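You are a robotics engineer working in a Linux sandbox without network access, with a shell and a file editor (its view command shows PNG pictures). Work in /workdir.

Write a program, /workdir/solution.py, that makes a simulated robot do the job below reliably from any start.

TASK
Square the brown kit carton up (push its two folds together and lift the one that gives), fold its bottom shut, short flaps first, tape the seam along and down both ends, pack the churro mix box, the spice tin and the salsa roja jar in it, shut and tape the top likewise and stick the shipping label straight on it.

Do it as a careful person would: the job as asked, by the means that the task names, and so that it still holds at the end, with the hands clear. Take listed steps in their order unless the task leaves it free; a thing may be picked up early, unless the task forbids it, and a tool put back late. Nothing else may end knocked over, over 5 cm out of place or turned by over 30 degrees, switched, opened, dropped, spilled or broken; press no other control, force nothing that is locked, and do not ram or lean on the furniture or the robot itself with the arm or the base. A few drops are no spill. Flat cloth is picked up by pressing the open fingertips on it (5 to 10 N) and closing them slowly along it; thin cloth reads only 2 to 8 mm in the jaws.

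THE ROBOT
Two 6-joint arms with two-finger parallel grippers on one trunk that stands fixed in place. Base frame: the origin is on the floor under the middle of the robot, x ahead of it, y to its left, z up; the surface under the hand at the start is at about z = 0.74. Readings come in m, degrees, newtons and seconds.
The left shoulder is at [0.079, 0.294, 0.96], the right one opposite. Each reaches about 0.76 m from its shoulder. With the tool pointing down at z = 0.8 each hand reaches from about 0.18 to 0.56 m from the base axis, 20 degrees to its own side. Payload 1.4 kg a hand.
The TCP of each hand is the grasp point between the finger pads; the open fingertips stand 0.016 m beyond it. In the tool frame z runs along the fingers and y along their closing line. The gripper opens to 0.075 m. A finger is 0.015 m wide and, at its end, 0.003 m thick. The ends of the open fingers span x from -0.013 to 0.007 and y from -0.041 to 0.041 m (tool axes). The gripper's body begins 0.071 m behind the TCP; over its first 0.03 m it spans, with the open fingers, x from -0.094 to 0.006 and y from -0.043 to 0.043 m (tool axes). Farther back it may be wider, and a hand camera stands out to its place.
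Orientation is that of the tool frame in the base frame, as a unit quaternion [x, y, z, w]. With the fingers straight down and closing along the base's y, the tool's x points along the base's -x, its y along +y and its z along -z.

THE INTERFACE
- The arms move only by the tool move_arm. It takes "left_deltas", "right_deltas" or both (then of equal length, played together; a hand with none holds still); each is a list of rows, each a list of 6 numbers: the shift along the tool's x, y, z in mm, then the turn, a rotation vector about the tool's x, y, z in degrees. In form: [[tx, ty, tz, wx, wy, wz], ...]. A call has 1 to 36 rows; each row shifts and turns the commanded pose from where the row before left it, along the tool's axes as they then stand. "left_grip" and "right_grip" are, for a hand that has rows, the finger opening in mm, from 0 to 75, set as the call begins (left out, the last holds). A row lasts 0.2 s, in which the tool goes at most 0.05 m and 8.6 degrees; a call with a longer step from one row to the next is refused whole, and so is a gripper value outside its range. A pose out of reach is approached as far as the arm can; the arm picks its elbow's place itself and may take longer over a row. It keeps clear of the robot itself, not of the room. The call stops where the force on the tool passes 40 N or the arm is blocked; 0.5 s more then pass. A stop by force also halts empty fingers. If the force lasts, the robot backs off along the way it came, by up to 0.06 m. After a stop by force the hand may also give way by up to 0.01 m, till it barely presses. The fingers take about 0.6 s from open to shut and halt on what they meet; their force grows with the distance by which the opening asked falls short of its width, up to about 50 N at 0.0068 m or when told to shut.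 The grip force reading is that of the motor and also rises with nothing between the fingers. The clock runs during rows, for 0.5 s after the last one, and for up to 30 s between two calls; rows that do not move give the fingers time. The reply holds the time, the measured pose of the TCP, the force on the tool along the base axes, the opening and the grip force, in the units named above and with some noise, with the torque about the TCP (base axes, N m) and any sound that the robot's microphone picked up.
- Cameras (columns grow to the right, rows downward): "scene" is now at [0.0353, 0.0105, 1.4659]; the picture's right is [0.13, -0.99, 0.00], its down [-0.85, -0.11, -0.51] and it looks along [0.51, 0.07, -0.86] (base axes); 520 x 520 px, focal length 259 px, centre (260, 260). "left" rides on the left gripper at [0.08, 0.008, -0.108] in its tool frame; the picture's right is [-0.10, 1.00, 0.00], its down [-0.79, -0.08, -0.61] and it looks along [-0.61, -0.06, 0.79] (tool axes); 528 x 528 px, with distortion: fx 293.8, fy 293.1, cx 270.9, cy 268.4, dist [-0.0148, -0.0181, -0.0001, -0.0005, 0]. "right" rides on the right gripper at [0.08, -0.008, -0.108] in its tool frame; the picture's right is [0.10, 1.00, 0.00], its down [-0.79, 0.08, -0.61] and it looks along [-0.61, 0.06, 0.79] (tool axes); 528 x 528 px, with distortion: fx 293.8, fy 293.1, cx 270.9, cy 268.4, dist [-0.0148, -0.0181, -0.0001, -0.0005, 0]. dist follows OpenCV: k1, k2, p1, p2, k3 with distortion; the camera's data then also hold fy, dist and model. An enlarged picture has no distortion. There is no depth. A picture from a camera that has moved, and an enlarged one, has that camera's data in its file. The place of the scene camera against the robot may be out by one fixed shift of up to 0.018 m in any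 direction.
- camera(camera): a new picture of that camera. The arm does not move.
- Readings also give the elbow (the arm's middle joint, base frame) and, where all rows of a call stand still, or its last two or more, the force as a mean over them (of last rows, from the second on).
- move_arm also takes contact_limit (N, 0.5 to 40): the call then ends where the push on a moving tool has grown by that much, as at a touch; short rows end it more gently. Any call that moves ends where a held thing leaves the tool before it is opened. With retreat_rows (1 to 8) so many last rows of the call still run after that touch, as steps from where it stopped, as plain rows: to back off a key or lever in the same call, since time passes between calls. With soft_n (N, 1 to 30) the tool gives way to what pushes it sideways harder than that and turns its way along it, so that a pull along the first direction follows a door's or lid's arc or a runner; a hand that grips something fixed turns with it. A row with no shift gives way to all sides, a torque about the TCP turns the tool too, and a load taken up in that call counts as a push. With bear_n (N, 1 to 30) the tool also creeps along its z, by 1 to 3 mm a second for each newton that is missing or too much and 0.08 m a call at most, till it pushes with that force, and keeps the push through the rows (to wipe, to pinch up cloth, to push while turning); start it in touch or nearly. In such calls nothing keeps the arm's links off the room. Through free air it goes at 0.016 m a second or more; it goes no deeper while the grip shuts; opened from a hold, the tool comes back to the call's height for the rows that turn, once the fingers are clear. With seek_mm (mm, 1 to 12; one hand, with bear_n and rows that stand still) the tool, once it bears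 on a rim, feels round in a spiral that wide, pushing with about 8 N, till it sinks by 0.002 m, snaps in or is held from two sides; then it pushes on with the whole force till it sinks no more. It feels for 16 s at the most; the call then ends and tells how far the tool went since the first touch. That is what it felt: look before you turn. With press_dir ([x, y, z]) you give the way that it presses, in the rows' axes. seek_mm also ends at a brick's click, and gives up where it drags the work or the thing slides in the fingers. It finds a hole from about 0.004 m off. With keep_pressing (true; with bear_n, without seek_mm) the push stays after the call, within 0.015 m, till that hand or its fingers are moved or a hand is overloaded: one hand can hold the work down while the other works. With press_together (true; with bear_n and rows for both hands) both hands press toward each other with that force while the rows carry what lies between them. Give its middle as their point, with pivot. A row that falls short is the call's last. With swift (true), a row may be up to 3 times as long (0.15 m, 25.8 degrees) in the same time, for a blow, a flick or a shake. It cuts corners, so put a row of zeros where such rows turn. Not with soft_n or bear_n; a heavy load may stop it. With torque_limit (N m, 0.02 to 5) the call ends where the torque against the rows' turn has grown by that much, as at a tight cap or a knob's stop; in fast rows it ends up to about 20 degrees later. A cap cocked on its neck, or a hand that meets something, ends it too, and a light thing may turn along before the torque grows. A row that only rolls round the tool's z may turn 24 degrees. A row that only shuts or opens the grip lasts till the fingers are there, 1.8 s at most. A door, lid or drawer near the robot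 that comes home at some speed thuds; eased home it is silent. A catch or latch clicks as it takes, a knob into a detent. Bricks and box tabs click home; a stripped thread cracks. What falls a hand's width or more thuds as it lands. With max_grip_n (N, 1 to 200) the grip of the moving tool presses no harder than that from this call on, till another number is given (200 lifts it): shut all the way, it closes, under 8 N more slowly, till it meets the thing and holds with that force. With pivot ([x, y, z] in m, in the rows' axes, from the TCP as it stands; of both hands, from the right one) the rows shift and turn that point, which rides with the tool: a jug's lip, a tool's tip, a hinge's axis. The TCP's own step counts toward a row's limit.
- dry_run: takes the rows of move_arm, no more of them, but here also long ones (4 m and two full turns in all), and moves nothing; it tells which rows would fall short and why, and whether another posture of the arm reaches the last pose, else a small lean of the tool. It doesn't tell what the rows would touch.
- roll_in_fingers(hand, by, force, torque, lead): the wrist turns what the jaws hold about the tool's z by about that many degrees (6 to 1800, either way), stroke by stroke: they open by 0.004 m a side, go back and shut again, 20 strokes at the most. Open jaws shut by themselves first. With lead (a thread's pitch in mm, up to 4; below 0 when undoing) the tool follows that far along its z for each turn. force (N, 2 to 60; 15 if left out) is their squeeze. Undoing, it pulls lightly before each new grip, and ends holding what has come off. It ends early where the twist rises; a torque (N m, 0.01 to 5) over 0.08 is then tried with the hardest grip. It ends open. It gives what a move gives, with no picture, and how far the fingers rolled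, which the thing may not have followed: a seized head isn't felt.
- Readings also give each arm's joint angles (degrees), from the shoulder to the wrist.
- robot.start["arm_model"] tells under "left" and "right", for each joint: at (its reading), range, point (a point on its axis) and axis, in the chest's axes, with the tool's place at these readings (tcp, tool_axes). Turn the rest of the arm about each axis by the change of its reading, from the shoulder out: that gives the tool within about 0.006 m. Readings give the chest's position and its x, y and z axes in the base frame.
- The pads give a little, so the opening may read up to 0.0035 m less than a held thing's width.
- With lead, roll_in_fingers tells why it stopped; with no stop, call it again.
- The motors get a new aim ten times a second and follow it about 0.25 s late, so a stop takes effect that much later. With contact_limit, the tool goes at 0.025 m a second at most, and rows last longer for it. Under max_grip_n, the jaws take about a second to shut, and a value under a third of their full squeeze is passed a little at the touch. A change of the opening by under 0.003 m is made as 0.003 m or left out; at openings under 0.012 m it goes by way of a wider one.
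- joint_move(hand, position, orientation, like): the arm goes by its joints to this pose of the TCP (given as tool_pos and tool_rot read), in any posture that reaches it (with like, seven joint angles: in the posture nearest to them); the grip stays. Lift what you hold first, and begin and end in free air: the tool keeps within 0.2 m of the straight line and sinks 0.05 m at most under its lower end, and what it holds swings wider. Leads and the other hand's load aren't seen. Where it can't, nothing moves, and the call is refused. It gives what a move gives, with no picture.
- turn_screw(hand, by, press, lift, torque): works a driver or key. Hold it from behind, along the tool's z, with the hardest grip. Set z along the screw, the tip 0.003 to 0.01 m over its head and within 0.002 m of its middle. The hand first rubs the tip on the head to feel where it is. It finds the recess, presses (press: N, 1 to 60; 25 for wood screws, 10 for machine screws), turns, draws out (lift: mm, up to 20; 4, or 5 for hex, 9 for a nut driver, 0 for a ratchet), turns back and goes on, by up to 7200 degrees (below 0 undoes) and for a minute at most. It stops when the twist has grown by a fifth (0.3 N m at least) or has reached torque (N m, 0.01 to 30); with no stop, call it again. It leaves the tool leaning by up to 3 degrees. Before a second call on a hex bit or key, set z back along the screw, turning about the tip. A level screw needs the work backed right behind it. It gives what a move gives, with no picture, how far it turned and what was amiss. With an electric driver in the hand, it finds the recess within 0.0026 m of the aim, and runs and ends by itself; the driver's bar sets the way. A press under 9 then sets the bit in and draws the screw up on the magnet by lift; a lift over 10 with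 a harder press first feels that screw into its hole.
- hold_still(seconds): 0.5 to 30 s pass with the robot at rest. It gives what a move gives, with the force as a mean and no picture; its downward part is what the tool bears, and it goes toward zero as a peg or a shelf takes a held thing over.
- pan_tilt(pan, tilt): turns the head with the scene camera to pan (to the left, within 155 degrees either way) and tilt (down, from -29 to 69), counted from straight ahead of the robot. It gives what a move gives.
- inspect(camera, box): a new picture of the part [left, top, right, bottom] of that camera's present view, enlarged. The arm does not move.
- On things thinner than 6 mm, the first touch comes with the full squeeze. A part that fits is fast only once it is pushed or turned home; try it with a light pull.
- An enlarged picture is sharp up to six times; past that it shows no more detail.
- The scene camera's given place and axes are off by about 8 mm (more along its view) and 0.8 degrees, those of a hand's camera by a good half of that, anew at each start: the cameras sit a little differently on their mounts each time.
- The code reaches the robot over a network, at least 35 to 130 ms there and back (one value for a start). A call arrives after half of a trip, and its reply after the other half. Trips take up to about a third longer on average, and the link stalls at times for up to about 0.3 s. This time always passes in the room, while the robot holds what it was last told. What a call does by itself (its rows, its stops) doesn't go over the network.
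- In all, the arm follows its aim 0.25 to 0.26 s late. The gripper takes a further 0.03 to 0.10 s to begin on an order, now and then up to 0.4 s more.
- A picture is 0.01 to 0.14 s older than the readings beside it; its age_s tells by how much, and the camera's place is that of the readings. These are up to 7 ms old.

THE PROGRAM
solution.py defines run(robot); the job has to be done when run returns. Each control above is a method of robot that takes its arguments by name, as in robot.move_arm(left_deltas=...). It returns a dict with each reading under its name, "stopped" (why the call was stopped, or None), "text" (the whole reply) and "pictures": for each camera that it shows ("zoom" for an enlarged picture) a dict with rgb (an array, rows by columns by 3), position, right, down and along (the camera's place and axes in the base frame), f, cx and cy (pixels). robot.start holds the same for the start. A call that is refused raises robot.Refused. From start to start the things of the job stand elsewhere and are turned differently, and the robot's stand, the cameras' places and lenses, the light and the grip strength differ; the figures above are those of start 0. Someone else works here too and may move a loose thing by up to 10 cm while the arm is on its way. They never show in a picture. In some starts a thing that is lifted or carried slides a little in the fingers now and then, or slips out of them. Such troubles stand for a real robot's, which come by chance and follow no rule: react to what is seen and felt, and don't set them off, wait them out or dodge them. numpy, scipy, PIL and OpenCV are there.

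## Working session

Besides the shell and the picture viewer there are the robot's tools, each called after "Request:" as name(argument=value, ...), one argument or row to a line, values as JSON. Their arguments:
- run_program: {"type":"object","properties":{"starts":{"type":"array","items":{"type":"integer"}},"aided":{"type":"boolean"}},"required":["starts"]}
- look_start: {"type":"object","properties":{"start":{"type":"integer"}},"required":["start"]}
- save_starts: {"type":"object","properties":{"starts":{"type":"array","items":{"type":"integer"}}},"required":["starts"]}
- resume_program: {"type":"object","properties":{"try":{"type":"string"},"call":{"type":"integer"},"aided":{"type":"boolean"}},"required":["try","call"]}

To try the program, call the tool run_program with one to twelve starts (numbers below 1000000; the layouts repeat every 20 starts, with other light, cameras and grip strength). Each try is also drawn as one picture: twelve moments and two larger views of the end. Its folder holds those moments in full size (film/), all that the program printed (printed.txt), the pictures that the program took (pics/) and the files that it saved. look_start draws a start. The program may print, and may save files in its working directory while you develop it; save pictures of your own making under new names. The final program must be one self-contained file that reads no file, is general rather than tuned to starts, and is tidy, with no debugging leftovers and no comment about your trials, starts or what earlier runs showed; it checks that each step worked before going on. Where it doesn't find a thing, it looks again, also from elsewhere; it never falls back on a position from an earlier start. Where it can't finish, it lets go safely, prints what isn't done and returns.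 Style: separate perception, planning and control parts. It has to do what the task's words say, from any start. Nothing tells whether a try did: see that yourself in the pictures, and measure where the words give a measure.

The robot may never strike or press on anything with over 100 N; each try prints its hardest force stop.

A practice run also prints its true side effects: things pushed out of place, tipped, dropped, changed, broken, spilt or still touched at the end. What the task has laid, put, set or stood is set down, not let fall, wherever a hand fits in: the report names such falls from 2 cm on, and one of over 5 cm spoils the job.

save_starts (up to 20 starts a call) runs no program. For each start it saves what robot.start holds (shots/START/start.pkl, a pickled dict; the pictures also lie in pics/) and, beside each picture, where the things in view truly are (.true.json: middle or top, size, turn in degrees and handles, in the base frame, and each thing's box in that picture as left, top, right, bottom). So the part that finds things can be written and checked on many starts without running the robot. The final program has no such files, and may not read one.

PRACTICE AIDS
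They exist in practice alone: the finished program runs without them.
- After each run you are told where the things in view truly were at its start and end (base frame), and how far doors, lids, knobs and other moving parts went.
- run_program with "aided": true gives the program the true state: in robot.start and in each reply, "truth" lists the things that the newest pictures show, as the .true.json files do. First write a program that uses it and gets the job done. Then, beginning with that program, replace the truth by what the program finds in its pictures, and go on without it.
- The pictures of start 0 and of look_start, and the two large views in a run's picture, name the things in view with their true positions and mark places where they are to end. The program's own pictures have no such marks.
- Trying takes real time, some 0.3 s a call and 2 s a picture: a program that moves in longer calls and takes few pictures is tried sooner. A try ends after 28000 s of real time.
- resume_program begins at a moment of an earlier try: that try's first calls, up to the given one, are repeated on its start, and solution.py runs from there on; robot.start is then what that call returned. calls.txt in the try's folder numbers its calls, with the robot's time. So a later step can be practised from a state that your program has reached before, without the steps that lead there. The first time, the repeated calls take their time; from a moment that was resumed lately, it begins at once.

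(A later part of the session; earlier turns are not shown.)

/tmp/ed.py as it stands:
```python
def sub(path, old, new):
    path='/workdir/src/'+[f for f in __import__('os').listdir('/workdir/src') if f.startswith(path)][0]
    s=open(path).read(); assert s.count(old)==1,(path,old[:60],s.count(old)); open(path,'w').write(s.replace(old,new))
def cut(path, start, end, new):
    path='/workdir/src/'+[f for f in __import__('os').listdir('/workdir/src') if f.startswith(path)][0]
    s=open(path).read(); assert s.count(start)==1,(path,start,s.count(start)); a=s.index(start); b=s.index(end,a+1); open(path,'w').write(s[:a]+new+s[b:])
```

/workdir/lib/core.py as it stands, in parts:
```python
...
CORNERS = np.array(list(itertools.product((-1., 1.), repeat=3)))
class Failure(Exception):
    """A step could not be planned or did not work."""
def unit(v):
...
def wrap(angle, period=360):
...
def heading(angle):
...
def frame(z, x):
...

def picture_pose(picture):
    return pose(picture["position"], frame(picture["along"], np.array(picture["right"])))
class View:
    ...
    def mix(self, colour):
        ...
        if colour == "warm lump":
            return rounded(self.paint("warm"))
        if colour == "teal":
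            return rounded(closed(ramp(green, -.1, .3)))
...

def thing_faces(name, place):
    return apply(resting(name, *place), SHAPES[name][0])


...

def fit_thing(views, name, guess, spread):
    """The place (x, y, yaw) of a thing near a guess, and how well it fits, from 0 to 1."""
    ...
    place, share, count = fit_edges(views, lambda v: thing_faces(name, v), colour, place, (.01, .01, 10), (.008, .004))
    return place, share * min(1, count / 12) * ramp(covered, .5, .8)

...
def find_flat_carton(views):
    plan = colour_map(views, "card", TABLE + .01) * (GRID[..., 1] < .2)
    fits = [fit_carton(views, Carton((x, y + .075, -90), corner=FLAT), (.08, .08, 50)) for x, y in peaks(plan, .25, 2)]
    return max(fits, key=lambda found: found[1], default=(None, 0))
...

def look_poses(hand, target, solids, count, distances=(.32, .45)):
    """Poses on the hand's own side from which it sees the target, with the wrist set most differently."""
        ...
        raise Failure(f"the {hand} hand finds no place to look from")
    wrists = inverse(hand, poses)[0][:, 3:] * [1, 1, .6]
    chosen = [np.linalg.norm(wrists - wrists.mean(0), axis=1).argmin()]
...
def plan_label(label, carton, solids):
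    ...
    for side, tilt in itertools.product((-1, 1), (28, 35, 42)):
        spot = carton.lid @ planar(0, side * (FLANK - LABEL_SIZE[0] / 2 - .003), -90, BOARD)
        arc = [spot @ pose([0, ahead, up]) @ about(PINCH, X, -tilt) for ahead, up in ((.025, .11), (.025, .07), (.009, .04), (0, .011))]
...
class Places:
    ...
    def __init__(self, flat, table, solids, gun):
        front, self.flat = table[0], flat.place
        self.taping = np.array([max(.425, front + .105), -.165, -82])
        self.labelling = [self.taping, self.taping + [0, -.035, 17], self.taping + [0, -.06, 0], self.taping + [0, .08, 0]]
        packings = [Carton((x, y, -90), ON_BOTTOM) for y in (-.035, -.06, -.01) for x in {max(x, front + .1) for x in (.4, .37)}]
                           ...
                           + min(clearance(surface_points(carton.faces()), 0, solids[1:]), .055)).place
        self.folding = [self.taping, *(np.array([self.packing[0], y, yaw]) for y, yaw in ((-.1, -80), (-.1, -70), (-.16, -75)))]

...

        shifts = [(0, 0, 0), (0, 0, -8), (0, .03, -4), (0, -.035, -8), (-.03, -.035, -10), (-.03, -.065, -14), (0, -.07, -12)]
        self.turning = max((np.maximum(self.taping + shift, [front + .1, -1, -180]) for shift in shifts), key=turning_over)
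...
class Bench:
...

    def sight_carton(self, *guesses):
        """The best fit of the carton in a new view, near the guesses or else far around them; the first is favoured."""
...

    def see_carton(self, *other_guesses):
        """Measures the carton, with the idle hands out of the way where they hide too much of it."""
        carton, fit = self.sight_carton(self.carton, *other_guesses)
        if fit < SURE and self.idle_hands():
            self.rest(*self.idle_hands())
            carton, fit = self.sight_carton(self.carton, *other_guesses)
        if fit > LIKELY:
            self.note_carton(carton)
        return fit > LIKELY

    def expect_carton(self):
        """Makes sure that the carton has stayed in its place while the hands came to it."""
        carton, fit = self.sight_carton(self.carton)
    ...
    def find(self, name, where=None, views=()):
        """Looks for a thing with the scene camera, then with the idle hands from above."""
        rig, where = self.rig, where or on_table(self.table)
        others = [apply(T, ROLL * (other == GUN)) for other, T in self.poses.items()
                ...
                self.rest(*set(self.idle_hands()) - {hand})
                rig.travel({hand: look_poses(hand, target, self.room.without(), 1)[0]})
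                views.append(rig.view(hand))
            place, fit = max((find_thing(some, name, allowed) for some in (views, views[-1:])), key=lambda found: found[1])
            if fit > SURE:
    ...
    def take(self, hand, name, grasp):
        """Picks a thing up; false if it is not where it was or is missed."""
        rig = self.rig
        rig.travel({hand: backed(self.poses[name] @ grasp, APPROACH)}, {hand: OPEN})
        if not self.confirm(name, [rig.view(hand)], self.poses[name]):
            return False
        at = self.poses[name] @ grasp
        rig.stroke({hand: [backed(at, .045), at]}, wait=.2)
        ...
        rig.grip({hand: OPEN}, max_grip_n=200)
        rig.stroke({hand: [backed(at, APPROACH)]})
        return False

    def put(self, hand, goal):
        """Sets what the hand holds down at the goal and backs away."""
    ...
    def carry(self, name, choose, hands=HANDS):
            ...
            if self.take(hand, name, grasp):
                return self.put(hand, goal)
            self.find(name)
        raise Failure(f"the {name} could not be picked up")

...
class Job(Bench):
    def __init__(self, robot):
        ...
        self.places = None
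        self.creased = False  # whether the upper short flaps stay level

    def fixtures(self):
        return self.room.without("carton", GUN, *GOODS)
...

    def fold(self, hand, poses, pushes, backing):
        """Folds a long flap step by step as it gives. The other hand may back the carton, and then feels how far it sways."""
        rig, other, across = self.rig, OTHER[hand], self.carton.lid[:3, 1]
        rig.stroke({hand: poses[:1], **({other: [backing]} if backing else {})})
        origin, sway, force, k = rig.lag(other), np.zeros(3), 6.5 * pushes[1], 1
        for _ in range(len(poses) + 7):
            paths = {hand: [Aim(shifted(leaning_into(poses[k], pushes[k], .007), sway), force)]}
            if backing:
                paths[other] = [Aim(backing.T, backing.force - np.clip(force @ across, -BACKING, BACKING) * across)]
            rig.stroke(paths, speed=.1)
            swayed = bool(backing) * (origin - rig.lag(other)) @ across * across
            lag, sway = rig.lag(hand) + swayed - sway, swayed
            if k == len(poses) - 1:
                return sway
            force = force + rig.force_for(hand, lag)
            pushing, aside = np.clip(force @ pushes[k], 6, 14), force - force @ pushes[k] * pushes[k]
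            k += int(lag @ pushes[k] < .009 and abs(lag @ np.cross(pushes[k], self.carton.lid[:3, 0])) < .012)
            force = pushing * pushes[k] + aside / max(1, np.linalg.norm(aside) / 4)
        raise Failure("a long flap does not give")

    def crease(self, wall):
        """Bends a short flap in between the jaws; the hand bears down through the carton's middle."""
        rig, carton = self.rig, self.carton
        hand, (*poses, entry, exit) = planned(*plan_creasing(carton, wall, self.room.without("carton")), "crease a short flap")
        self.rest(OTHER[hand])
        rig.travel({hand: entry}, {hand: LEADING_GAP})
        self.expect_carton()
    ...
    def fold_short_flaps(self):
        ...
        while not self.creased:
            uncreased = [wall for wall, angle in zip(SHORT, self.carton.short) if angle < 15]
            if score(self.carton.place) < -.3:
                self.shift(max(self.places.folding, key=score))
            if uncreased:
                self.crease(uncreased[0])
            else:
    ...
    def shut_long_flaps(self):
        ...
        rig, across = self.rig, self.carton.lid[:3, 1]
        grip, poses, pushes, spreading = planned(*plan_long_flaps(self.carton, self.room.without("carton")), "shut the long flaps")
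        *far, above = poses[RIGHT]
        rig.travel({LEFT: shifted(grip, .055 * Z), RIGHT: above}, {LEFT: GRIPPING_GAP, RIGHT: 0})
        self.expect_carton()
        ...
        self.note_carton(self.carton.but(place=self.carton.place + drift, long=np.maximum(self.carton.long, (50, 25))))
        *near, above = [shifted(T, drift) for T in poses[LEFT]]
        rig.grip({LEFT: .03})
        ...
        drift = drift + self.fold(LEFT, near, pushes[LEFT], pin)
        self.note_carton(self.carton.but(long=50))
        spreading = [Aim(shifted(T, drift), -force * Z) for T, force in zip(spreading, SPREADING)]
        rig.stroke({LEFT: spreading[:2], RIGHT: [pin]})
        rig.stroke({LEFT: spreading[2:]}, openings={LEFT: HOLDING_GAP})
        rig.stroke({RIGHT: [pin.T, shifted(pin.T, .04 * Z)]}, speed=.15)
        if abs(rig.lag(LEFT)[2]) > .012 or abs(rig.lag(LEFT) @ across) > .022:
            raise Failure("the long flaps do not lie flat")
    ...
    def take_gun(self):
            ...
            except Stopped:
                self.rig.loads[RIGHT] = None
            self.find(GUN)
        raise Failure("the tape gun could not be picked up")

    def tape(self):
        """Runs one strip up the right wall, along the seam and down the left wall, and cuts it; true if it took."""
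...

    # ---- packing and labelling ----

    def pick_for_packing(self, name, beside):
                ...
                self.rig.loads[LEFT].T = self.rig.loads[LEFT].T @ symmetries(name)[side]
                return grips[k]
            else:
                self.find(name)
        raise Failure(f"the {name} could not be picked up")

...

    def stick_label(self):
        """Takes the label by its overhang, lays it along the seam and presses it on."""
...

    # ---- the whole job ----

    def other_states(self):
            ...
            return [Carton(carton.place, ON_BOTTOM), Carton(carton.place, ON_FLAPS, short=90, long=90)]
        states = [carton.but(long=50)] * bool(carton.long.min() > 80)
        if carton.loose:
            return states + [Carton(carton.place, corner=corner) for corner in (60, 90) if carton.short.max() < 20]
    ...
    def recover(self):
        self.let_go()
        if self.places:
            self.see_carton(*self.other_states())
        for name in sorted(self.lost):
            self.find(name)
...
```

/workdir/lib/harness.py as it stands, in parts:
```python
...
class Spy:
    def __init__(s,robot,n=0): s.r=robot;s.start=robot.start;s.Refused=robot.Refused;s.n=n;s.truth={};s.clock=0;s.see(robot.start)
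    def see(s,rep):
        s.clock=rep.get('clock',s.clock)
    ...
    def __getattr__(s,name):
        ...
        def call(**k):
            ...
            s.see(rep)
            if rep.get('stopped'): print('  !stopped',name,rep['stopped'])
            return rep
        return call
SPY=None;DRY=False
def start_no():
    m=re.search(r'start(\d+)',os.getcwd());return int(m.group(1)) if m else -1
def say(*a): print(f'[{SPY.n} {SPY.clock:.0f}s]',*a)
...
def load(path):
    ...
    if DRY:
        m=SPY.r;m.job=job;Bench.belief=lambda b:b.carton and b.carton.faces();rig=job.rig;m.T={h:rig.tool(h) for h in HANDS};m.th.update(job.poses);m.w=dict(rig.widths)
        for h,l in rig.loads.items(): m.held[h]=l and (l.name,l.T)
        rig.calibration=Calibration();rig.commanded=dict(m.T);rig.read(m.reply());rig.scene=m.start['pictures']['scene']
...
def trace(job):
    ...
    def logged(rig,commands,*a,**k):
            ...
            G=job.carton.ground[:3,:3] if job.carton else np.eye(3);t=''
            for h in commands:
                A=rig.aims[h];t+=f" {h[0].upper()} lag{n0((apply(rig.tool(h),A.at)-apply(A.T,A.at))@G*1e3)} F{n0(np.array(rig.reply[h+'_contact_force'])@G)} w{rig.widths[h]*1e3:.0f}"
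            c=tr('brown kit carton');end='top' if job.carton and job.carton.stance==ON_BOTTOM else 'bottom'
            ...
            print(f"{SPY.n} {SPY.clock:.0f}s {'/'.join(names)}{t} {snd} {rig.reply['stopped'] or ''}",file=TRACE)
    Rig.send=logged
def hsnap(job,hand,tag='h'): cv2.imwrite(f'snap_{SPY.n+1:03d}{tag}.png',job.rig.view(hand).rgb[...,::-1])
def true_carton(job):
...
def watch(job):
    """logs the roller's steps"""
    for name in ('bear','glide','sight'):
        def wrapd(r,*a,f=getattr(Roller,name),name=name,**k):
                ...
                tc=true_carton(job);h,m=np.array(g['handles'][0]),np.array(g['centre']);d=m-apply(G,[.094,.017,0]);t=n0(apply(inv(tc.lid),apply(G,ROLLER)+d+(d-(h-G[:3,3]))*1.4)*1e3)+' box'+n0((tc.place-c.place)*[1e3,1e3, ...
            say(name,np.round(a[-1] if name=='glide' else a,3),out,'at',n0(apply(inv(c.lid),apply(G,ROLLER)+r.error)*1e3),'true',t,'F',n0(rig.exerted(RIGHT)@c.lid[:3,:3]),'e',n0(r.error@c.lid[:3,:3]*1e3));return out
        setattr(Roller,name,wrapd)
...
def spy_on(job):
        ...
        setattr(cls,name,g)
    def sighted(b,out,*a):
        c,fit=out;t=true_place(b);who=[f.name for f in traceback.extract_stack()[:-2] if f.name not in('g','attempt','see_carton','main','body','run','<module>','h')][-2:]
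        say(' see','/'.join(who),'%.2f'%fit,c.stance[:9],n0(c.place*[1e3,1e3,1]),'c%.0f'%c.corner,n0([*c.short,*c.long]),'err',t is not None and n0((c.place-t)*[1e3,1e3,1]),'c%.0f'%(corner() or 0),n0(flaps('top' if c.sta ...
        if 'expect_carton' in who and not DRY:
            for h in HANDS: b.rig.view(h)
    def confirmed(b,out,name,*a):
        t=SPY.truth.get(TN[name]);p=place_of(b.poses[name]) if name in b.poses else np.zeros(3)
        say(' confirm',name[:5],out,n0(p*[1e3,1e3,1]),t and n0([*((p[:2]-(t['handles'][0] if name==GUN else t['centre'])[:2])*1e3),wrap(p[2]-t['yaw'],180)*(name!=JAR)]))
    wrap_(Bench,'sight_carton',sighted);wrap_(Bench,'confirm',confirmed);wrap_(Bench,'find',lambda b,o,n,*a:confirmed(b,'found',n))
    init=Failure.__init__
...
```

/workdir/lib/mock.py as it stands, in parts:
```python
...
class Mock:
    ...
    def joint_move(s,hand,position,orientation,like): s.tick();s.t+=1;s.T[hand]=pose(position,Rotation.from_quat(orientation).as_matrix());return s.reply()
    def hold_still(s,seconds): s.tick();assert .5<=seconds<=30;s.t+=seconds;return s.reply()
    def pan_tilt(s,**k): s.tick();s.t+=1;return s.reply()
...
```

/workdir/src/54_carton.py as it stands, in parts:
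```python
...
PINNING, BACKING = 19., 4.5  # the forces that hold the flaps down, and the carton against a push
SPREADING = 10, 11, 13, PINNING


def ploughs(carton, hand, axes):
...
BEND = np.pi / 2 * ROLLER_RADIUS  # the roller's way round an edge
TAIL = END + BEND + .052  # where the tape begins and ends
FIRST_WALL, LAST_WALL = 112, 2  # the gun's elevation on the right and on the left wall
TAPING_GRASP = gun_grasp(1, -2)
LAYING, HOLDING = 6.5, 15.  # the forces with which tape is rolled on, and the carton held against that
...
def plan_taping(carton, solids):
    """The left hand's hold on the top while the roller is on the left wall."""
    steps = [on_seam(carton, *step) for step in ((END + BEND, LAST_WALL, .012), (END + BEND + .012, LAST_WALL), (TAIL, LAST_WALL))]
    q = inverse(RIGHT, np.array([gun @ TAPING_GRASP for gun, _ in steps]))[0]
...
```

```bash
cd /workdir; cat > src/75_roller.py <<'EOF'


# ======================================================================================
# Control: the tape gun's roller
# ======================================================================================

FEELING = 2.5  # a touch too light for tape to stick


class Roller:
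    """Guides the roller along the tape's way.

    Sight and touch tell how far it is off its reckoned place: by one shift in the room and one that turns with the gun.
    """

    def __init__(self, rig, carton):
        self.rig, self.carton = rig, carton
        self.errors, self.doubt = np.zeros(6), np.diag([.007, .007, .007, .009, .006, .004]) ** 2
        self.aside, self.drag, self.left_lag = 0., 0., None
        self.follow()

    def gun(self):
        return self.rig.tool(RIGHT) @ self.rig.loads[RIGHT].T

    def error(self, gun):
        return self.errors[:3] + gun[:3, :3] @ self.errors[3:]

    def learn(self, direction, value, noise):
        """Takes in the error that was measured along a direction, and tells by how much that was a surprise."""
        row = np.r_[direction, direction @ self.gun()[:3, :3]]
        gain, surprise = self.doubt @ row / (row @ self.doubt @ row + noise ** 2), value - row @ self.errors
        self.errors, self.doubt = self.errors + gain * surprise, self.doubt - np.outer(gain, row @ self.doubt)
        return surprise

    def follow(self):
        """While the left hand holds the carton, it feels how that sways or slides."""
        lag = None if self.rig.idle(LEFT) else self.rig.lag(LEFT) * [1, 1, 0]
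        if lag is not None and self.left_lag is not None:
            self.carton = self.carton.but(place=self.carton.place + self.left_lag - lag)
        self.left_lag = lag

    def sight(self):
        """Measures the gun with the scene camera, unless its hub is hidden."""
        view = self.rig.view("scene", apply(self.gun(), HUB) + .06 * CORNERS, bare=[RIGHT])
        values, directions, fit = find_hub(view, self.gun())
        if fit > SURE:
            for direction, value in zip(directions, values):
                self.learn(direction, value, .005)

    def aim(self, along, elevation, off=0., force=0., drag=0.):
        gun, push = on_seam(self.carton, along, elevation, off)
        held = self.rig.loads[RIGHT].T
        return Aim(shifted(gun, self.aside * gun[:3, 2] - self.error(gun)) @ inv(held),
                   force * push + drag * np.cross(push, gun[:3, 2]), apply(held, ROLLER))

    def come(self, along, elevation):
        self.rig.travel({RIGHT: self.aim(along, elevation, .035).T})
        self.sight()
        self.glide((along, elevation, .01))

    def glide(self, *steps):
        """Takes the roller through places (along, elevation, off) without pressing."""
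        self.rig.stroke({RIGHT: [self.aim(*step) for step in steps]})
        self.follow()

    def bear(self, along, elevation, force=LAYING, rolling=False):
        """Presses at a place, or rolls to it; tells how much deeper than expected the roller went."""
        rig = self.rig
        rig.stroke({RIGHT: [self.aim(along, elevation, 0, force, rolling * self.drag)]}, speed=.1)
        self.follow()
        gun, push = on_seam(self.carton, along, elevation)
        error = (apply(gun, ROLLER) - apply(self.gun(), ROLLER)) @ push
        if rolling and error - self.error(gun) @ push < -.015:
            raise Failure("the roller has run off the carton")
        self.doubt[:3, :3] += .003 ** 2 * np.outer(push, push)
        self.drag = rolling * np.clip(rig.exerted(RIGHT) @ np.cross(push, gun[:3, 2]), -1.5, 2.5)
        return -self.learn(push, error, .001)

    def land(self, along, elevation):
        """Feels for the carton, then comes down on it from close by, since a press from afar makes the roller swerve."""
        for _ in range(4):
            deeper = self.bear(along, elevation, FEELING)
            self.glide((along, elevation, .002))
            if deeper < .008:
                return self.bear(along, elevation)
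        raise Failure("the roller does not meet the carton")

    def roll(self, places, taped):
        """Rolls from the first place through the others. Where no tape is heard to run on bare card, it tries again to either side."""
        for start, end in zip(places, places[1:]):
            for swerve in (0, .013, -.026, None):
                self.bear(*end, LAYING + .5 * bool(swerve), rolling=True)
                if taped or self.rig.heard("rip"):
                    break
                if swerve is None:
                    raise Failure("the tape does not take")
                self.glide((*end, .01))
                self.aside += swerve
                self.glide((*start, .01))
                self.land(*start)
EOF
cat > /tmp/e5.py <<'EOF'
exec(open('/tmp/ed.py').read())
sub('54','''TAIL = END + BEND + .052  # where the tape begins and ends
FIRST_WALL, LAST_WALL = 112, 2  # the gun's elevation on the right and on the left wall
''','''BRINK, TAIL = END + BEND + .012, END + BEND + .052  # where the tape is pressed on a wall, from above down
FIRST_WALL, LAST_WALL = 112, 2  # the gun's elevation on the right and on the left wall
TAPE_WAY = [[(-TAIL, FIRST_WALL), (-BRINK, FIRST_WALL)], [(-END + .016, 100), (-.06, 95), (-.02, 92)],
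            [(-.02, 92), (.018, 68), (.055, 40), (END - .022, LAST_WALL)], [(BRINK, LAST_WALL), (TAIL, LAST_WALL)]]
CUTTING = [(TAIL + .015, 40, .008), (TAIL + .015, 65, .02), (TAIL + .015, 65, .05)]
''')
sub('54','((END + BEND, LAST_WALL, .012), (END + BEND + .012, LAST_WALL), (TAIL, LAST_WALL))','((END + BEND, LAST_WALL, .02), *TAPE_WAY[-1])')
s=open('/workdir/src/54_carton.py').read()
s+='''

def tapability(carton, solids):
    """Positive where both arms can shut and tape the carton, even if it turns a little meanwhile."""
    cartons = [carton.but(place=carton.place + [0, 0, yaw]) for yaw in (-3, 3)]
    guns = [on_seam(turned, *step)[0] for turned in cartons for step in (*sum(TAPE_WAY, []), *CUTTING)]
    return min((inverse(RIGHT, guns @ TAPING_GRASP)[1].min() - 4) / 10, plan_taping(cartons[1], solids)[1] + .35,
               plan_long_flaps(carton, solids)[1])
'''
open('/workdir/src/54_carton.py','w').write(s)
sub('58','np.array([max(.425, front + .105), -.165, -82])','np.array([max(.428, front + .105), -.15, -85])')
sub('58','self.taping + [0, -.035, 17], self.taping + [0, -.06, 0], self.taping + [0, .08, 0]]','self.taping + [0, -.05, 20], self.taping + [0, -.075, 3], self.taping + [0, .065, 3]]')
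sub('58','self.folding = [self.taping, *(','self.folding = [self.taping, self.taping + [-.01, .005, 3], *(')
sub('58','shifts = [(0, 0, 0), (0, 0, -8), (0, .03, -4), (0, -.035, -8), (-.03, -.035, -10), (-.03, -.065, -14), (0, -.07, -12)]',
 'shifts = [(0, 0, 0), (0, -.015, -5), (0, .015, -1), (0, -.05, -5), (-.03, -.05, -7), (-.03, -.08, -11), (0, -.085, -9)]')

# looking
cut('52','def look_poses(','    wrists = inverse','''def look_poses(hand, target, solids, count, other=None):
    """Poses on the hand's own side, clear of the other arm, from which it sees the target, with the wrist set most differently."""
    random = np.random.default_rng(0)
    sights = unit(random.normal(0, .5, (1200, 3)) * [1, 1, 0] - Z)
    poses = np.array([placed(frame(sight, heading(random.uniform(0, 360))) @ frame(SIGHT, X).T, EYE,
                             target - random.uniform(.32, .45) * sight) for sight in sights])
    poses = poses[SIDE[hand] * (poses[:, 1, 3] - target[1]) > 0]
    poses = poses[merit(hand, poses[:, None], hand_balls(OPEN), solids, .04) > .9]
    if other and len(poses):
        poses = poses[apart(arm_balls(hand, inverse(hand, poses)[0], hand_balls(OPEN)), other) > .05]
    if len(poses) < count:
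        raise Failure(f"the {hand} hand finds no place to look from")
''')
cut('70','    def sight_carton(','        fits = [fit','''    def look_from(self, hand, target):
        rig = self.rig
        rig.travel({hand: look_poses(hand, target, self.room.without(), 1, rig.body(OTHER[hand]))[0]}, {hand: OPEN})
        return rig.view(hand)

    def sight_carton(self, *guesses, hand=None):
        """The best fit of the carton in a new view, near the guesses or else far around them; the first is favoured."""
        middle = self.carton.T[:3, 3]
        views = [self.look_from(hand, middle) if hand else self.rig.view("scene", middle + CORNERS * [.2, .25, .1])]
''')
cut('70','    def see_carton(','    def expect_carton(','''    def see_carton(self, *other_guesses):
        """Measures the carton; if need be with the idle hands out of the way, and then with their cameras."""
        found = self.sight_carton(self.carton, *other_guesses)
        for hand in [None] * bool(self.idle_hands()) + self.idle_hands()[::-1]:
            if found[1] < SURE:
                self.rest(*set(self.idle_hands()) - {hand})
                found = max(found, self.sight_carton(self.carton, *other_guesses, hand=hand), key=lambda found: found[1])
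        if found[1] > LIKELY:
            self.note_carton(found[0])
        return found[1] > LIKELY

''')
sub('70','''                rig.travel({hand: look_poses(hand, target, self.room.without(), 1)[0]})
                views.append(rig.view(hand))
''','''                views.append(self.look_from(hand, target))
''')
sub('70','rig, where = self.rig, where or on_table(self.table)','where = where or on_table(self.table)')

# taking
sub('30','''            return rounded(self.paint("warm"))
''','''            return rounded(grown(self.paint("warm"), closed(ramp(green, -.39, -.47))))
''')
sub('30','''def picture_pose(''','''def grown(paint, faint):
    """Adds the faint patches that touch a painted one."""
    labels = cv2.connectedComponents((np.maximum(paint, faint) > .5).astype(np.uint8))[1]
    return np.maximum(paint, faint * np.isin(labels, labels[paint > .9]))


def picture_pose(''')
sub('70','''        """Picks a thing up; false if it is not where it was or is missed."""
        rig = self.rig
        rig.travel({hand: backed(self.poses[name] @ grasp, APPROACH)}, {hand: OPEN})
        if not self.confirm(name, [rig.view(hand)], self.poses[name]):
            return False
''','''        """Picks a thing up; false, after a new look for it, if it is not where it was or is missed."""
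        rig, believed = self.rig, self.poses[name]
        rig.travel({hand: backed(believed @ grasp, APPROACH)}, {hand: OPEN})
        if not self.confirm(name, [rig.view(hand)], believed):
            self.find(name)
            moved = place_of(self.poses[name]) - place_of(believed)
            moved[2] = wrap(moved[2], {GUN: 360, JAR: 1}.get(name, 180))
            if np.linalg.norm(moved[:2]) > .015 or abs(moved[2]) > 10:
                return False
            self.note(name, resting(name, *(place_of(believed) + moved)))
            rig.travel({hand: backed(self.poses[name] @ grasp, APPROACH)}, {hand: OPEN})
''')
sub('70','''        rig.stroke({hand: [backed(at, APPROACH)]})
        return False
''','''        rig.stroke({hand: [backed(at, APPROACH)]})
        self.find(name)
        return False
''')
sub('70','''                return self.put(hand, goal)
            self.find(name)
''','''                return self.put(hand, goal)
''')
sub('80','''                return grips[k]
            else:
                self.find(name)
''','''                return grips[k]
''')
sub('80','''                self.rig.loads[RIGHT] = None
            self.find(GUN)
''','''                if self.rig.loads[RIGHT]:
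                    raise
                self.rig.stroke({RIGHT: [backed(self.rig.tool(RIGHT), APPROACH)]}, openings={RIGHT: OPEN}, max_grip_n=200)
                self.find(GUN)
''')

# long flaps
cut('80','    def fold(self','    def crease(','''    def fold(self, hand, poses, pushes, backing):
        """Folds a long flap step by step as it gives. The other hand may back the carton, and then feels how far it sways."""
        rig, other, across = self.rig, OTHER[hand], self.carton.lid[:3, 1]
        flap = np.equal(LONG, "back" if hand == LEFT else "front")
        bent = self.carton.long[flap][0]
        k, least = 1 + sum(angle < bent - 5 for angle, _ in PLOUGHING[1:]), 6 if bent < 5 else 2.5
        rig.stroke({hand: poses[:k], **({other: [backing]} if backing else {})})
        origin, sway, force = rig.lag(other), np.zeros(3), (least + .5) * pushes[k]
        for _ in range(len(poses) + 7):
            paths = {hand: [Aim(shifted(leaning_into(poses[k], pushes[k], .007), sway), force)]}
            if backing:
                paths[other] = [Aim(backing.T, backing.force - np.clip(force @ across, -BACKING, BACKING) * across)]
            self.note_carton(self.carton.but(long=np.maximum(self.carton.long, flap * SPRUNG * PLOUGHING[k][0] / 90)))
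            rig.stroke(paths, speed=.1)
            swayed = bool(backing) * (origin - rig.lag(other)) @ across * across
            lag, sway = rig.lag(hand) + swayed - sway, swayed
            if k == len(poses) - 1:
                return sway
            force = force + rig.force_for(hand, lag)
            pushing, aside = np.clip(force @ pushes[k], least, 14), force - force @ pushes[k] * pushes[k]
            k += int(lag @ pushes[k] < .009 and abs(lag @ np.cross(pushes[k], self.carton.lid[:3, 0])) < .012)
            force = pushing * pushes[k] + aside / max(1, np.linalg.norm(aside) / 4)
        self.creased = self.carton.long[0] > 25
        raise Failure("a long flap does not give")

''')
sub('54','''SPREADING = 10, 11, 13, PINNING
''','''SPREADING = 10, 11, 13, PINNING
SPRUNG = 50  # the angle to which a shut long flap springs back
''')
sub('80','''            uncreased = [wall for wall, angle in zip(SHORT, self.carton.short) if angle < 15]
            if score(self.carton.place) < -.3:
''','''            uncreased = [wall for wall, angle in zip(SHORT, self.carton.short) if angle < 15]
            if self.carton.short.min() > 80 and score(self.carton.place) <= -9:
                return
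            if score(self.carton.place) < -.3:
''')
cut('80','        rig.travel({LEFT: shifted(grip, .055 * Z), RIGHT: above}','        *near, above =','''        if self.carton.long[1] > 15:
            grip = shifted(grip, .045 * Z)
        rig.travel({LEFT: shifted(grip, .055 * Z), RIGHT: above}, {LEFT: GRIPPING_GAP, RIGHT: 0})
        self.expect_carton()
        rig.stroke({LEFT: [grip]})
        origin = rig.lag(LEFT)
        rig.grip({LEFT: .001}, max_grip_n=200)
        gripped = rig.widths[LEFT] > .0015
        self.fold(RIGHT, far, pushes[RIGHT], Aim(grip, -4 * Z) if gripped else None)
        pin = Aim(rig.aims[RIGHT].T, -PINNING * Z)
        rig.stroke({LEFT: [grip], RIGHT: [pin]})
        drift = gripped * (origin - rig.lag(LEFT)) @ across * across
        self.note_carton(self.carton.but(place=self.carton.place + drift))
        if not gripped:
            place = self.carton.place
            self.see_carton()
            drift = (self.carton.place - place) * [1, 1, 0]
            rig.travel({LEFT: shifted(grip, drift)})
''')
sub('80','''        self.note_carton(self.carton.but(long=50))
        spreading =''','''        spreading =''')
sub('80','''        rig.stroke({RIGHT: [pin.T, shifted(pin.T, .04 * Z)]}, speed=.15)
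''','''        rig.lift_off(RIGHT)
''')
cut('80','    def tape(self','    # ---- packing and labelling','''    def measure_for_taping(self):
        """Measures the carton with the camera of the hand that is to guide the gun."""
        seen = self.see_carton()
        carton, fit = self.sight_carton(self.carton, hand=RIGHT)
        if fit > SURE:
            self.note_carton(carton)
        elif not seen:
            raise Failure("the carton is not to be seen")

    def lay(self, roller, part):
        """Rolls one part of the tape on; a part that was done before makes no sound."""
        roller.roll(TAPE_WAY[part], part < self.taped)
        self.taped = max(self.taped, part + 1)
        self.note_carton(roller.carton)

    def tape(self):
        """Runs one strip up the right wall, along the seam and down the left wall, and cuts it."""
        rig, roller = self.rig, Roller(self.rig, self.carton)
        if self.taped < 2:
            roller.come(*TAPE_WAY[0][0])
            roller.land(*TAPE_WAY[0][0])
            self.lay(roller, 0)
            roller.glide(TAPE_WAY[0][-1], (-END - BEND, 110, .01), (-END - BEND / 2, 106, .014), (*TAPE_WAY[1][0], .012))
            roller.land(*TAPE_WAY[1][0])
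            self.lay(roller, 1)
            self.lift_left()
        else:
            roller.come(*TAPE_WAY[2][0])
            roller.land(*TAPE_WAY[2][0])
        self.lay(roller, 2)
        roller.glide(TAPE_WAY[2][-1], (END, LAST_WALL, .012), (END + BEND / 2, LAST_WALL, .02), (END + BEND, LAST_WALL, .022))
        hold = planned(*plan_taping(self.carton, self.room.without("carton")), "hold the carton against the roller")
        rig.travel({LEFT: shifted(hold, .03 * Z)}, {LEFT: 0})
        rig.stroke({LEFT: [hold, Aim(hold, -HOLDING * Z)]})
        roller.glide((END + BEND, LAST_WALL, .03), (BRINK, LAST_WALL, .025), (BRINK, LAST_WALL, .006))
        roller.land(*TAPE_WAY[3][0])
        self.lay(roller, 3)
        roller.glide(TAPE_WAY[3][-1], (TAIL + .01, LAST_WALL, .008))
        self.lift_left()
        roller.glide(*CUTTING)

    def lift_left(self):
        self.rig.lift_off(LEFT)
        self.rest(LEFT)

    def seal(self):
        """Folds the upper end shut, short flaps first, and tapes it."""
        if self.taped < len(TAPE_WAY):
            self.stage_gun()
            self.fold_short_flaps()
            if self.carton.off(self.places.taping) > .035 or tapability(self.carton, self.room.without("carton")) < 0:
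                self.shift(self.places.taping, .012)
            if self.taped < 2:
                self.shut_long_flaps()
            self.measure_for_taping()
            self.take_gun()
            self.tape()
            self.put(RIGHT, self.poses[GUN])
        self.see_carton(self.carton.but(long=SPRUNG))
        self.taped = 0
        if self.carton.long.min() < 80:
            raise Failure("the tape does not hold the flaps")
        self.creased = False

''')
sub('80','''        self.creased = False  # whether the upper short flaps stay level
''','''        self.creased = False  # whether the upper short flaps stay level
        self.taped = 0  # how many parts of the tape's way are done
''')
sub('80','''        states = [carton.but(long=50)] * bool(carton.long.min() > 80)
''','''        states = [carton.but(long=SPRUNG)] * bool(carton.long.min() > 80)
''')
sub('80','''        self.let_go()
        if self.places:
            self.see_carton(*self.other_states())
''','''        if self.places and self.taped < 2 and not self.rig.idle(LEFT) and self.creased:
            self.note_carton(self.carton.but(long=np.minimum(self.carton.long, SPRUNG)))
        self.let_go()
        if self.places:
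            self.see_carton(*self.other_states())
            if self.carton.long.min() < 80:
                self.taped = min(self.taped, 1)
''')
EOF
python /tmp/e5.py; ./mk.sh; python dev/vt.py 2>&1 | tail -25 | cut -c1-170
```

```text
churro mix box 39 fit quartiles [0.84 0.95 1.   1.  ] bad 1 move rms [2.  2.3 0.6]
    051:1:35=0.00
spice tin 62 fit quartiles [0.   0.19 0.92 1.  ] bad 16 move rms [1.8 2.4 1.2]
    051:3:300=0.00 051:3:306=0.00 051:3:312=0.00 051:3:318=0.00 051:3:326=0.00 051:3:332=0.00 051:3:338=0.00 051:3:344=0.00 051:3:352=0.00 051:3:358=0.00 051:3:366=0.00 0
salsa roja jar 24 fit quartiles [0.69 0.84 0.89 0.93] bad 2 move rms [2.  1.5 6.3]
    048:5:22=0.04 049:5:22=0.07
tape gun 112 fit quartiles [0.46 0.6  0.75 0.87] bad 7 move rms [6.2 4.7 1.2]
    048:3:204=0.48 048:3:213=0.26 048:3:219=0.37 048:5:95=0.44 048:6:76=0.46 049:10:33=0.25 049:10:225=0.15 049:10:232=0.23 049:10:239=0.41 049:5:95=0.43 049:5:104=0.30 0
```

```bash
cd /workdir; cat > /tmp/e6.py <<'EOF'
exec(open('/tmp/ed.py').read())
sub('80','''        if self.places and self.taped < 2 and not self.rig.idle(LEFT) and self.creased:
''','''        if self.creased and self.taped < 2:
''')
sub('80','''        states = [carton.but(long=SPRUNG)] * bool(carton.long.min() > 80)
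''','''        states = [carton.but(long=SPRUNG if carton.long.min() > 80 else 90)] * bool(self.taped)
''')
EOF
python /tmp/e6.py; ./mk.sh; python dev/vt.py 2>&1 | sed -n 4p | cut -c130-400; sed -n 8,50p lib/mock.py | cut -c1-260; cat dd
```

```text
:352=0.00 051:3:358=0.00 051:3:366=0.00 051:3:373=0.00 051:3:383=0.00 051:3:390=0.00 051:3:397=0.00 051:3:405=0.00
    def __init__(s,lay):
        s.l=lay;st=lay['start'];s.t=0;s.cpu=time.process_time();s.job=None;s.pics=0;s.frames=[];s.worst=[]
        s.T={h:pose(st[h+'_tool_pos'],Rotation.from_quat(st[h+'_tool_rot']).as_matrix()) for h in HANDS};s.w={h:OPEN for h in HANDS}
        s.th={n:resting(n,*p) for n,p in lay['things'].items()};s.held={h:None for h in HANDS}
        s.cam=pose([.035,.01,1.466],frame(heading(-15)*cos(57)-Z*sin(57),heading(-105)));s.compute=0
        s.start=dict(s.reply(),pictures={'scene':s.shot(s.cam,259)});s.start['head pan, tilt']=[0,0]
    def tick(s):
        d=time.process_time()-s.cpu;s.t+=d+.1;s.compute+=d
    def reply(s):
        r=dict(stopped=None,clock=s.t,text='heard: rip')
        for h in HANDS:
            q=inverse(h,s.T[h])[0];q=np.clip(q,*LIMITS.T)
            if s.job and hasattr(s.job,'rig') and s.job.rig.aims[h].force.any(): q=inverse(h,s.job.rig.aims[h].T)[0]-s.job.rig.calibration.offsets[h]
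            elif hasattr(s,'held') and s.held[h]: q=inverse(h,s.real(h))[0]
            T=forward(h,q)
            r[h+'_tool_pos']=T[:3,3];r[h+'_tool_rot']=Rotation.from_matrix(T[:3,:3]).as_quat();r[h+'_joint angles']=np.insert(q,2,0);r[h+'_gripper_width']=s.w[h];r[h+'_contact_force']=[0,0,0];r[h+'_moment']=[0,0,0];r[h+'_grasp_force']=0
        s.cpu=time.process_time();return r
    def real(s,h):
        q=np.clip(inverse(h,s.T[h])[0],*LIMITS.T)
        if s.held[h] and s.job.rig.loads[h]: q=q-give(h,q,apply(s.held[h][1],ROLL*(s.held[h][0]==GUN)),WEIGHTS[s.held[h][0]]*Z)
        return forward(h,q)
    def move_arm(s,**k):
        s.tick();n=0;f=3 if k.get('swift') else 1
        for h in HANDS:
            rows=k.get(h+'_deltas')
            if h+'_grip' in k:
                assert rows and 0<=k[h+'_grip']<=75;w=k[h+'_grip']/1000
                if s.held[h] and w>s.w[h]:
                    nme=s.held[h][0];s.th[nme]=resting(nme,*place_of(s.real(h)@s.held[h][1]));s.held[h]=None
                if not s.held[h]:
                    s.w[h]=.003 if w<.002 and k.get('max_grip_n')==200 else w
                    for nme,T in s.th.items():
                        if w<.001 and np.linalg.norm(T[:3,3]-s.T[h][:3,3])<(.07 if nme==LABEL else .06 if nme==GUN else .045): s.held[h]=(nme,inv(s.T[h])@T);s.w[h]=0 if nme==LABEL else gripped_width(nme)
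            if rows is None: continue
            assert 1<=len(rows)<=36 and n in (0,len(rows));n=len(rows)
            for r in np.array(rows):
                if np.linalg.norm(r[:3])>50*f or np.linalg.norm(r[3:])>8.6*f: raise s.Refused(f'row too long {r}')
                s.T[h]=s.T[h]@pose(r[:3]/1000,turn(r[3:]))
                m=inverse(h,s.T[h])[1]
                if m<-.5: s.worst.append((round(s.t),h,round(float(m))))
            if s.held[h]: s.th[s.held[h][0]]=s.real(h)@s.held[h][1]
        s.t+=.5+.2*n;return s.reply()
    def joint_move(s,hand,position,orientation,like): s.tick();s.t+=1;s.T[hand]=pose(position,Rotation.from_quat(orientation).as_matrix());return s.reply()
#!/bin/sh
# dry runs, two at a time; prints failures and totals
cd /workdir; ./build.sh ${SCRIPT:-dev/full.py}
printf '%s\n' "$@" | xargs -P2 -I{} sh -c 'timeout 400 python dry.py {} > /tmp/d{}.txt 2>&1'
for s in "$@"; do grep -E "${PAT:-^==|FAIL|Error|core.py|False \[|found}" /tmp/d$s.txt | cut -c1-170 | head -${N:-12}; done
```

```bash
cd /workdir; python - <<'EOF'
s=open('lib/mock.py').read()
s=s.replace("    def hold_still(","    def dry_run(s,**k): print('dry_run at',round(s.t),s.job and [f.name for f in __import__('traceback').extract_stack()][-5:-3]);return dict(text='every row is in reach')\n    def hold_still(")
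open('lib/mock.py','w').write(s)
s=open('lib/harness.py').read()
s=s.replace("""            if rep.get('stopped'): print('  !stopped',name,rep['stopped'])
""","""            if rep.get('stopped'): print('  !stopped',name,rep['stopped'])
            if name=='dry_run' and 'other arm' in rep['text']: print(f'[{s.n}]  crowded',[f.name for f in traceback.extract_stack()][-5:-3],re.findall(r'row \\d+: [^;)]*',rep['text'])[:1])
            elif name in('move_arm','joint_move','hold_still'):
                for l in rep['text'].splitlines():
                    if 'heard' in l and 'rip' not in l or not re.match(r'\\s*(left|right|clock|chest|head|heard|pic|scene|truth|stopped|time|$)',l,re.I): s.odd(l)
""")
s=s.replace("    def see(s,rep):","""    seen={}
    def odd(s,l):
        k=re.sub(r'[-\\d.]+','',l)[:40];s.seen[k]=s.seen.get(k,0)+1
        if s.seen[k]<=2 or 'heard' in l: print(f'[{s.n}]  text:',l[:150])
    def see(s,rep):""")
s=s.replace("    if DRY:\n        m=SPY.r;","    if not hasattr(job,'taped'): job.taped=0;job.rig.shares=dict.fromkeys(HANDS,1.)\n    if DRY:\n        m=SPY.r;")
s=s.replace("for name in ('bear','glide','sight'):","for name in ('bear','sight'):")
s=s.replace("""say(name,np.round(a[-1] if name=='glide' else a,3),out,'at',n0(apply(inv(c.lid),apply(G,ROLLER)+r.error)*1e3),'true',t,'F',n0(rig.exerted(RIGHT)@c.lid[:3,:3]),'e',n0(r.error@c.lid[:3,:3]*1e3));return out""",
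"""say(name,n0(np.multiply(a,[1e3,1,1][:len(a)])),'%.0f'%(1e3*(out or 0)),'RIP'*rig.heard('rip'),'at',n0(apply(inv(c.lid),apply(G,ROLLER)+r.error(G))*1e3),'true',t,'F',n0(rig.exerted(RIGHT)@c.lid[:3,:3]),'e',n0(r.error(G)@c.lid[:3,:3]*1e3));return out""")
s=s.replace("""    def sighted(b,out,*a):""","""    def sighted(b,out,*a):""")
s=s.replace("""t+=f" {h[0].upper()} lag""","""t+=f" {h[0].upper()}{'' if rig.shares[h]==1 else '*%.2f'%rig.shares[h]} lag""")
s=s.replace("            for h in commands:\n","            for h in [h for h in HANDS if h in commands or rig.aims[h].force.any()]:\n")
open('lib/harness.py','w').write(s)
EOF
PAT='^==|FAIL|Error|core.py|False \[|found|dry_run' N=9 ./dd 0 5 8 10 3 6
```

```text
== 0
== time 723 cpu 132 pics 74 beyond []
== 5
== time 739 cpu 104 pics 83 beyond [(243, 'left', -12), (248, 'left', -12), (249, 'left', -6), (317, 'left', -2)]
== 8
== time 760 cpu 140 pics 82 beyond [(460, 'left', -1), (460, 'left', -2), (460, 'left', -4), (460, 'left', -5)]
== 10
== time 719 cpu 122 pics 78 beyond []
== 3
== time 731 cpu 108 pics 80 beyond [(187, 'left', -12), (193, 'left', -12), (194, 'left', -10), (194, 'left', -5), (194, 'left', -1)]
== 6
== time 708 cpu 91 pics 77 beyond [(222, 'left', -12), (227, 'left', -12), (228, 'left', -9), (228, 'left', -2)]
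```

```bash
cd /workdir; cat > /tmp/e7.py <<'EOF'
exec(open('/tmp/ed.py').read())
sub('35','''def thing_faces(name, place):
    return apply(resting(name, *place), SHAPES[name][0])
''','''def thing_faces(name, place, rise=0.):
    return apply(resting(name, *place), SHAPES[name][0]) + rise * Z
''')
cut('35','def fit_thing(','    return place, share','''def fit_thing(views, name, guess, spread, rise=0.):
    """The place (x, y, yaw) of a thing near a guess, and how well it fits, from 0 to 1; it may lie higher than at first."""
    colour = COLOURS[name]
    place, covered = search_place(all_over(views, thing_faces(name, (0, 0, 0), rise)), colour, guess, spread)
    place, share, count = fit_edges(views, lambda v: thing_faces(name, v, rise), colour, place, (.01, .01, 10), (.008, .004))
''')
sub('56','LABEL_SIZE[0] / 2 - .003)','LABEL_SIZE[0] / 2 - .006)')
cut('80','    def stick_label(self','    # ---- the whole job','''    def label_on_feeder(self):
        return self.confirm(LABEL, [self.rig.view("scene", apply(self.poses[LABEL], CORNERS * .11))], self.poses[LABEL])

    def label_on_carton(self):
        """The label's place on the carton's top, if it is there."""
        lid = self.carton.lid @ pose(BOARD * Z)
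        for hand in (None, RIGHT):
            view = self.look_from(hand, lid[:3, 3]) if hand else self.rig.view("scene", apply(lid, CORNERS * [.16, .12, .02]))
            place, fit = fit_thing([view], LABEL, self.carton.place - [0, 0, 90], (.05, .05, 15), lid[2, 3] - SHAPES[LABEL][1])
            if fit > LIKELY:
                return place_of(inv(self.carton.ground) @ planar(*place, TABLE))

    def lay_label(self):
        """Takes the label by its overhang, lays it along the seam and presses it on."""
        rig = self.rig

        def plan(carton):
            return plan_label(self.poses[LABEL], carton, self.room.without(LABEL, "carton"))

        if plan(self.carton)[1] < .35:
            self.shift(max(self.places.labelling, key=lambda place: plan(self.carton.but(place=place))[1]))
        self.rest(*HANDS)
        if not self.label_on_feeder():
            self.find(LABEL)
        pinch, held, spot, laying, taps = planned(*plan(self.carton), "stick the label on")
        pinch = self.poses[LABEL] @ pinch
        rig.travel({LEFT: backed(pinch, .045)}, {LEFT: PINCH_GAP})
        rig.settle(LEFT)
        rig.stroke({LEFT: [pinch]}, speed=.08)
        rig.grip({LEFT: 0}, wait=.6)
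        del self.room.solids[LABEL]
        rig.stroke({LEFT: [shifted(pinch, .015 * Z), shifted(pinch, .07 * Z)]}, speed=.06)
        rig.loads[LEFT] = Load(LABEL, held)
        rig.travel({LEFT: laying[0]})
        if self.label_on_feeder():
            rig.loads[LEFT] = None
            raise Failure("the fingers missed the label")
        self.expect_carton()
        rig.stroke({LEFT: laying[1:]}, speed=.05)
        rig.loads[LEFT], self.labelled = None, True
        rig.travel({RIGHT: shifted(taps[0], .03 * Z)}, {RIGHT: .04})
        rig.stroke({RIGHT: [taps[0], Aim(taps[0], -TAPPING * Z)]}, speed=.08)
        rig.grip({LEFT: .008})
        away = shifted(laying[-1], -.03 * spot[:3, 1])
        rig.stroke({LEFT: [away, shifted(away, .04 * Z)]}, speed=.05)
        self.rest(LEFT)
        for width in (.056, .016):
            rig.stroke({RIGHT: [rig.aims[RIGHT].T, shifted(rig.aims[RIGHT].T, .012 * Z)]})
            rig.grip({RIGHT: width})
            rig.stroke({RIGHT: [aim for T in taps for aim in (shifted(T, .01 * Z), T, Aim(T, -TAPPING * Z), Aim(T, -TAPPING * Z), T, shifted(T, .01 * Z))]})
            taps = taps[::-1]
        rig.stroke({RIGHT: [shifted(taps[0], .05 * Z)]})

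    def stick_label(self):
        if not self.labelled:
            self.lay_label()
        self.rest(*HANDS)
        self.see_carton()
        place = self.label_on_carton()
        if place is None:
            raise Failure("the label is not to be seen on the carton")
        if abs(wrap(place[2] + 90, 180)) > 10:
            print("The label has come to lie askew.")

''')
sub('80','''        self.taped = 0  # how many parts of the tape's way are done
''','''        self.taped = 0  # how many parts of the tape's way are done
        self.labelled = False
''')
s=open('/workdir/lib/harness.py').read()
s=s.replace("job.taped=0;","job.taped=0;job.labelled=False;")
s=s.replace("""    Rig.send=logged
""","""            if 'lay_label' in names and LEFT in commands and not DRY and 'shift' not in names and 'rest' not in names:
                print('   label',tr('shipping label','centre','yaw','tilt'),'tip',n0(apply(rig.tool(LEFT),fingertip())*1e3),file=TRACE)
                rig.view(LEFT);rig.view('scene',apply(rig.tool(LEFT),CORNERS*.1))
    Rig.send=logged
""")
s=s.replace("wrap_(Bench,'sight_carton',sighted);","wrap_(Job,'label_on_carton',lambda b,o:say(' label at',o is not None and n0(o*[1e3,1e3,1]),tr('shipping label','centre','yaw','tilt')));wrap_(Bench,'sight_carton',sighted);")
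s=s.replace("""        if 'expect_carton' in who and not DRY:
            for h in HANDS: b.rig.view(h)
""","")
open('/workdir/lib/harness.py','w').write(s)
EOF
python /tmp/e7.py; ./mk.sh
PAT='^==|FAIL|Error|core.py|False \[|found|dry_run|label at' N=9 ./dd 0 7
```

```text
== 0
[380 673s]  confirm label False [579 175 -97] None
[401 712s]  label at False None
[401 712s] FAIL whole/stick_label the label is not to be seen on the carton
[408 717s]  label at False None
[408 717s] FAIL whole/stick_label the label is not to be seen on the carton
[415 722s]  label at False None
[415 722s] FAIL whole/stick_label the label is not to be seen on the carton
[422 727s]  label at False None
== 7
[389 670s]  confirm label False [621 146 -116] None
[410 709s]  label at False None
[410 709s] FAIL whole/stick_label the label is not to be seen on the carton
[417 714s]  label at False None
[417 714s] FAIL whole/stick_label the label is not to be seen on the carton
[424 719s]  label at False None
[424 719s] FAIL whole/stick_label the label is not to be seen on the carton
[431 724s]  label at False None
```

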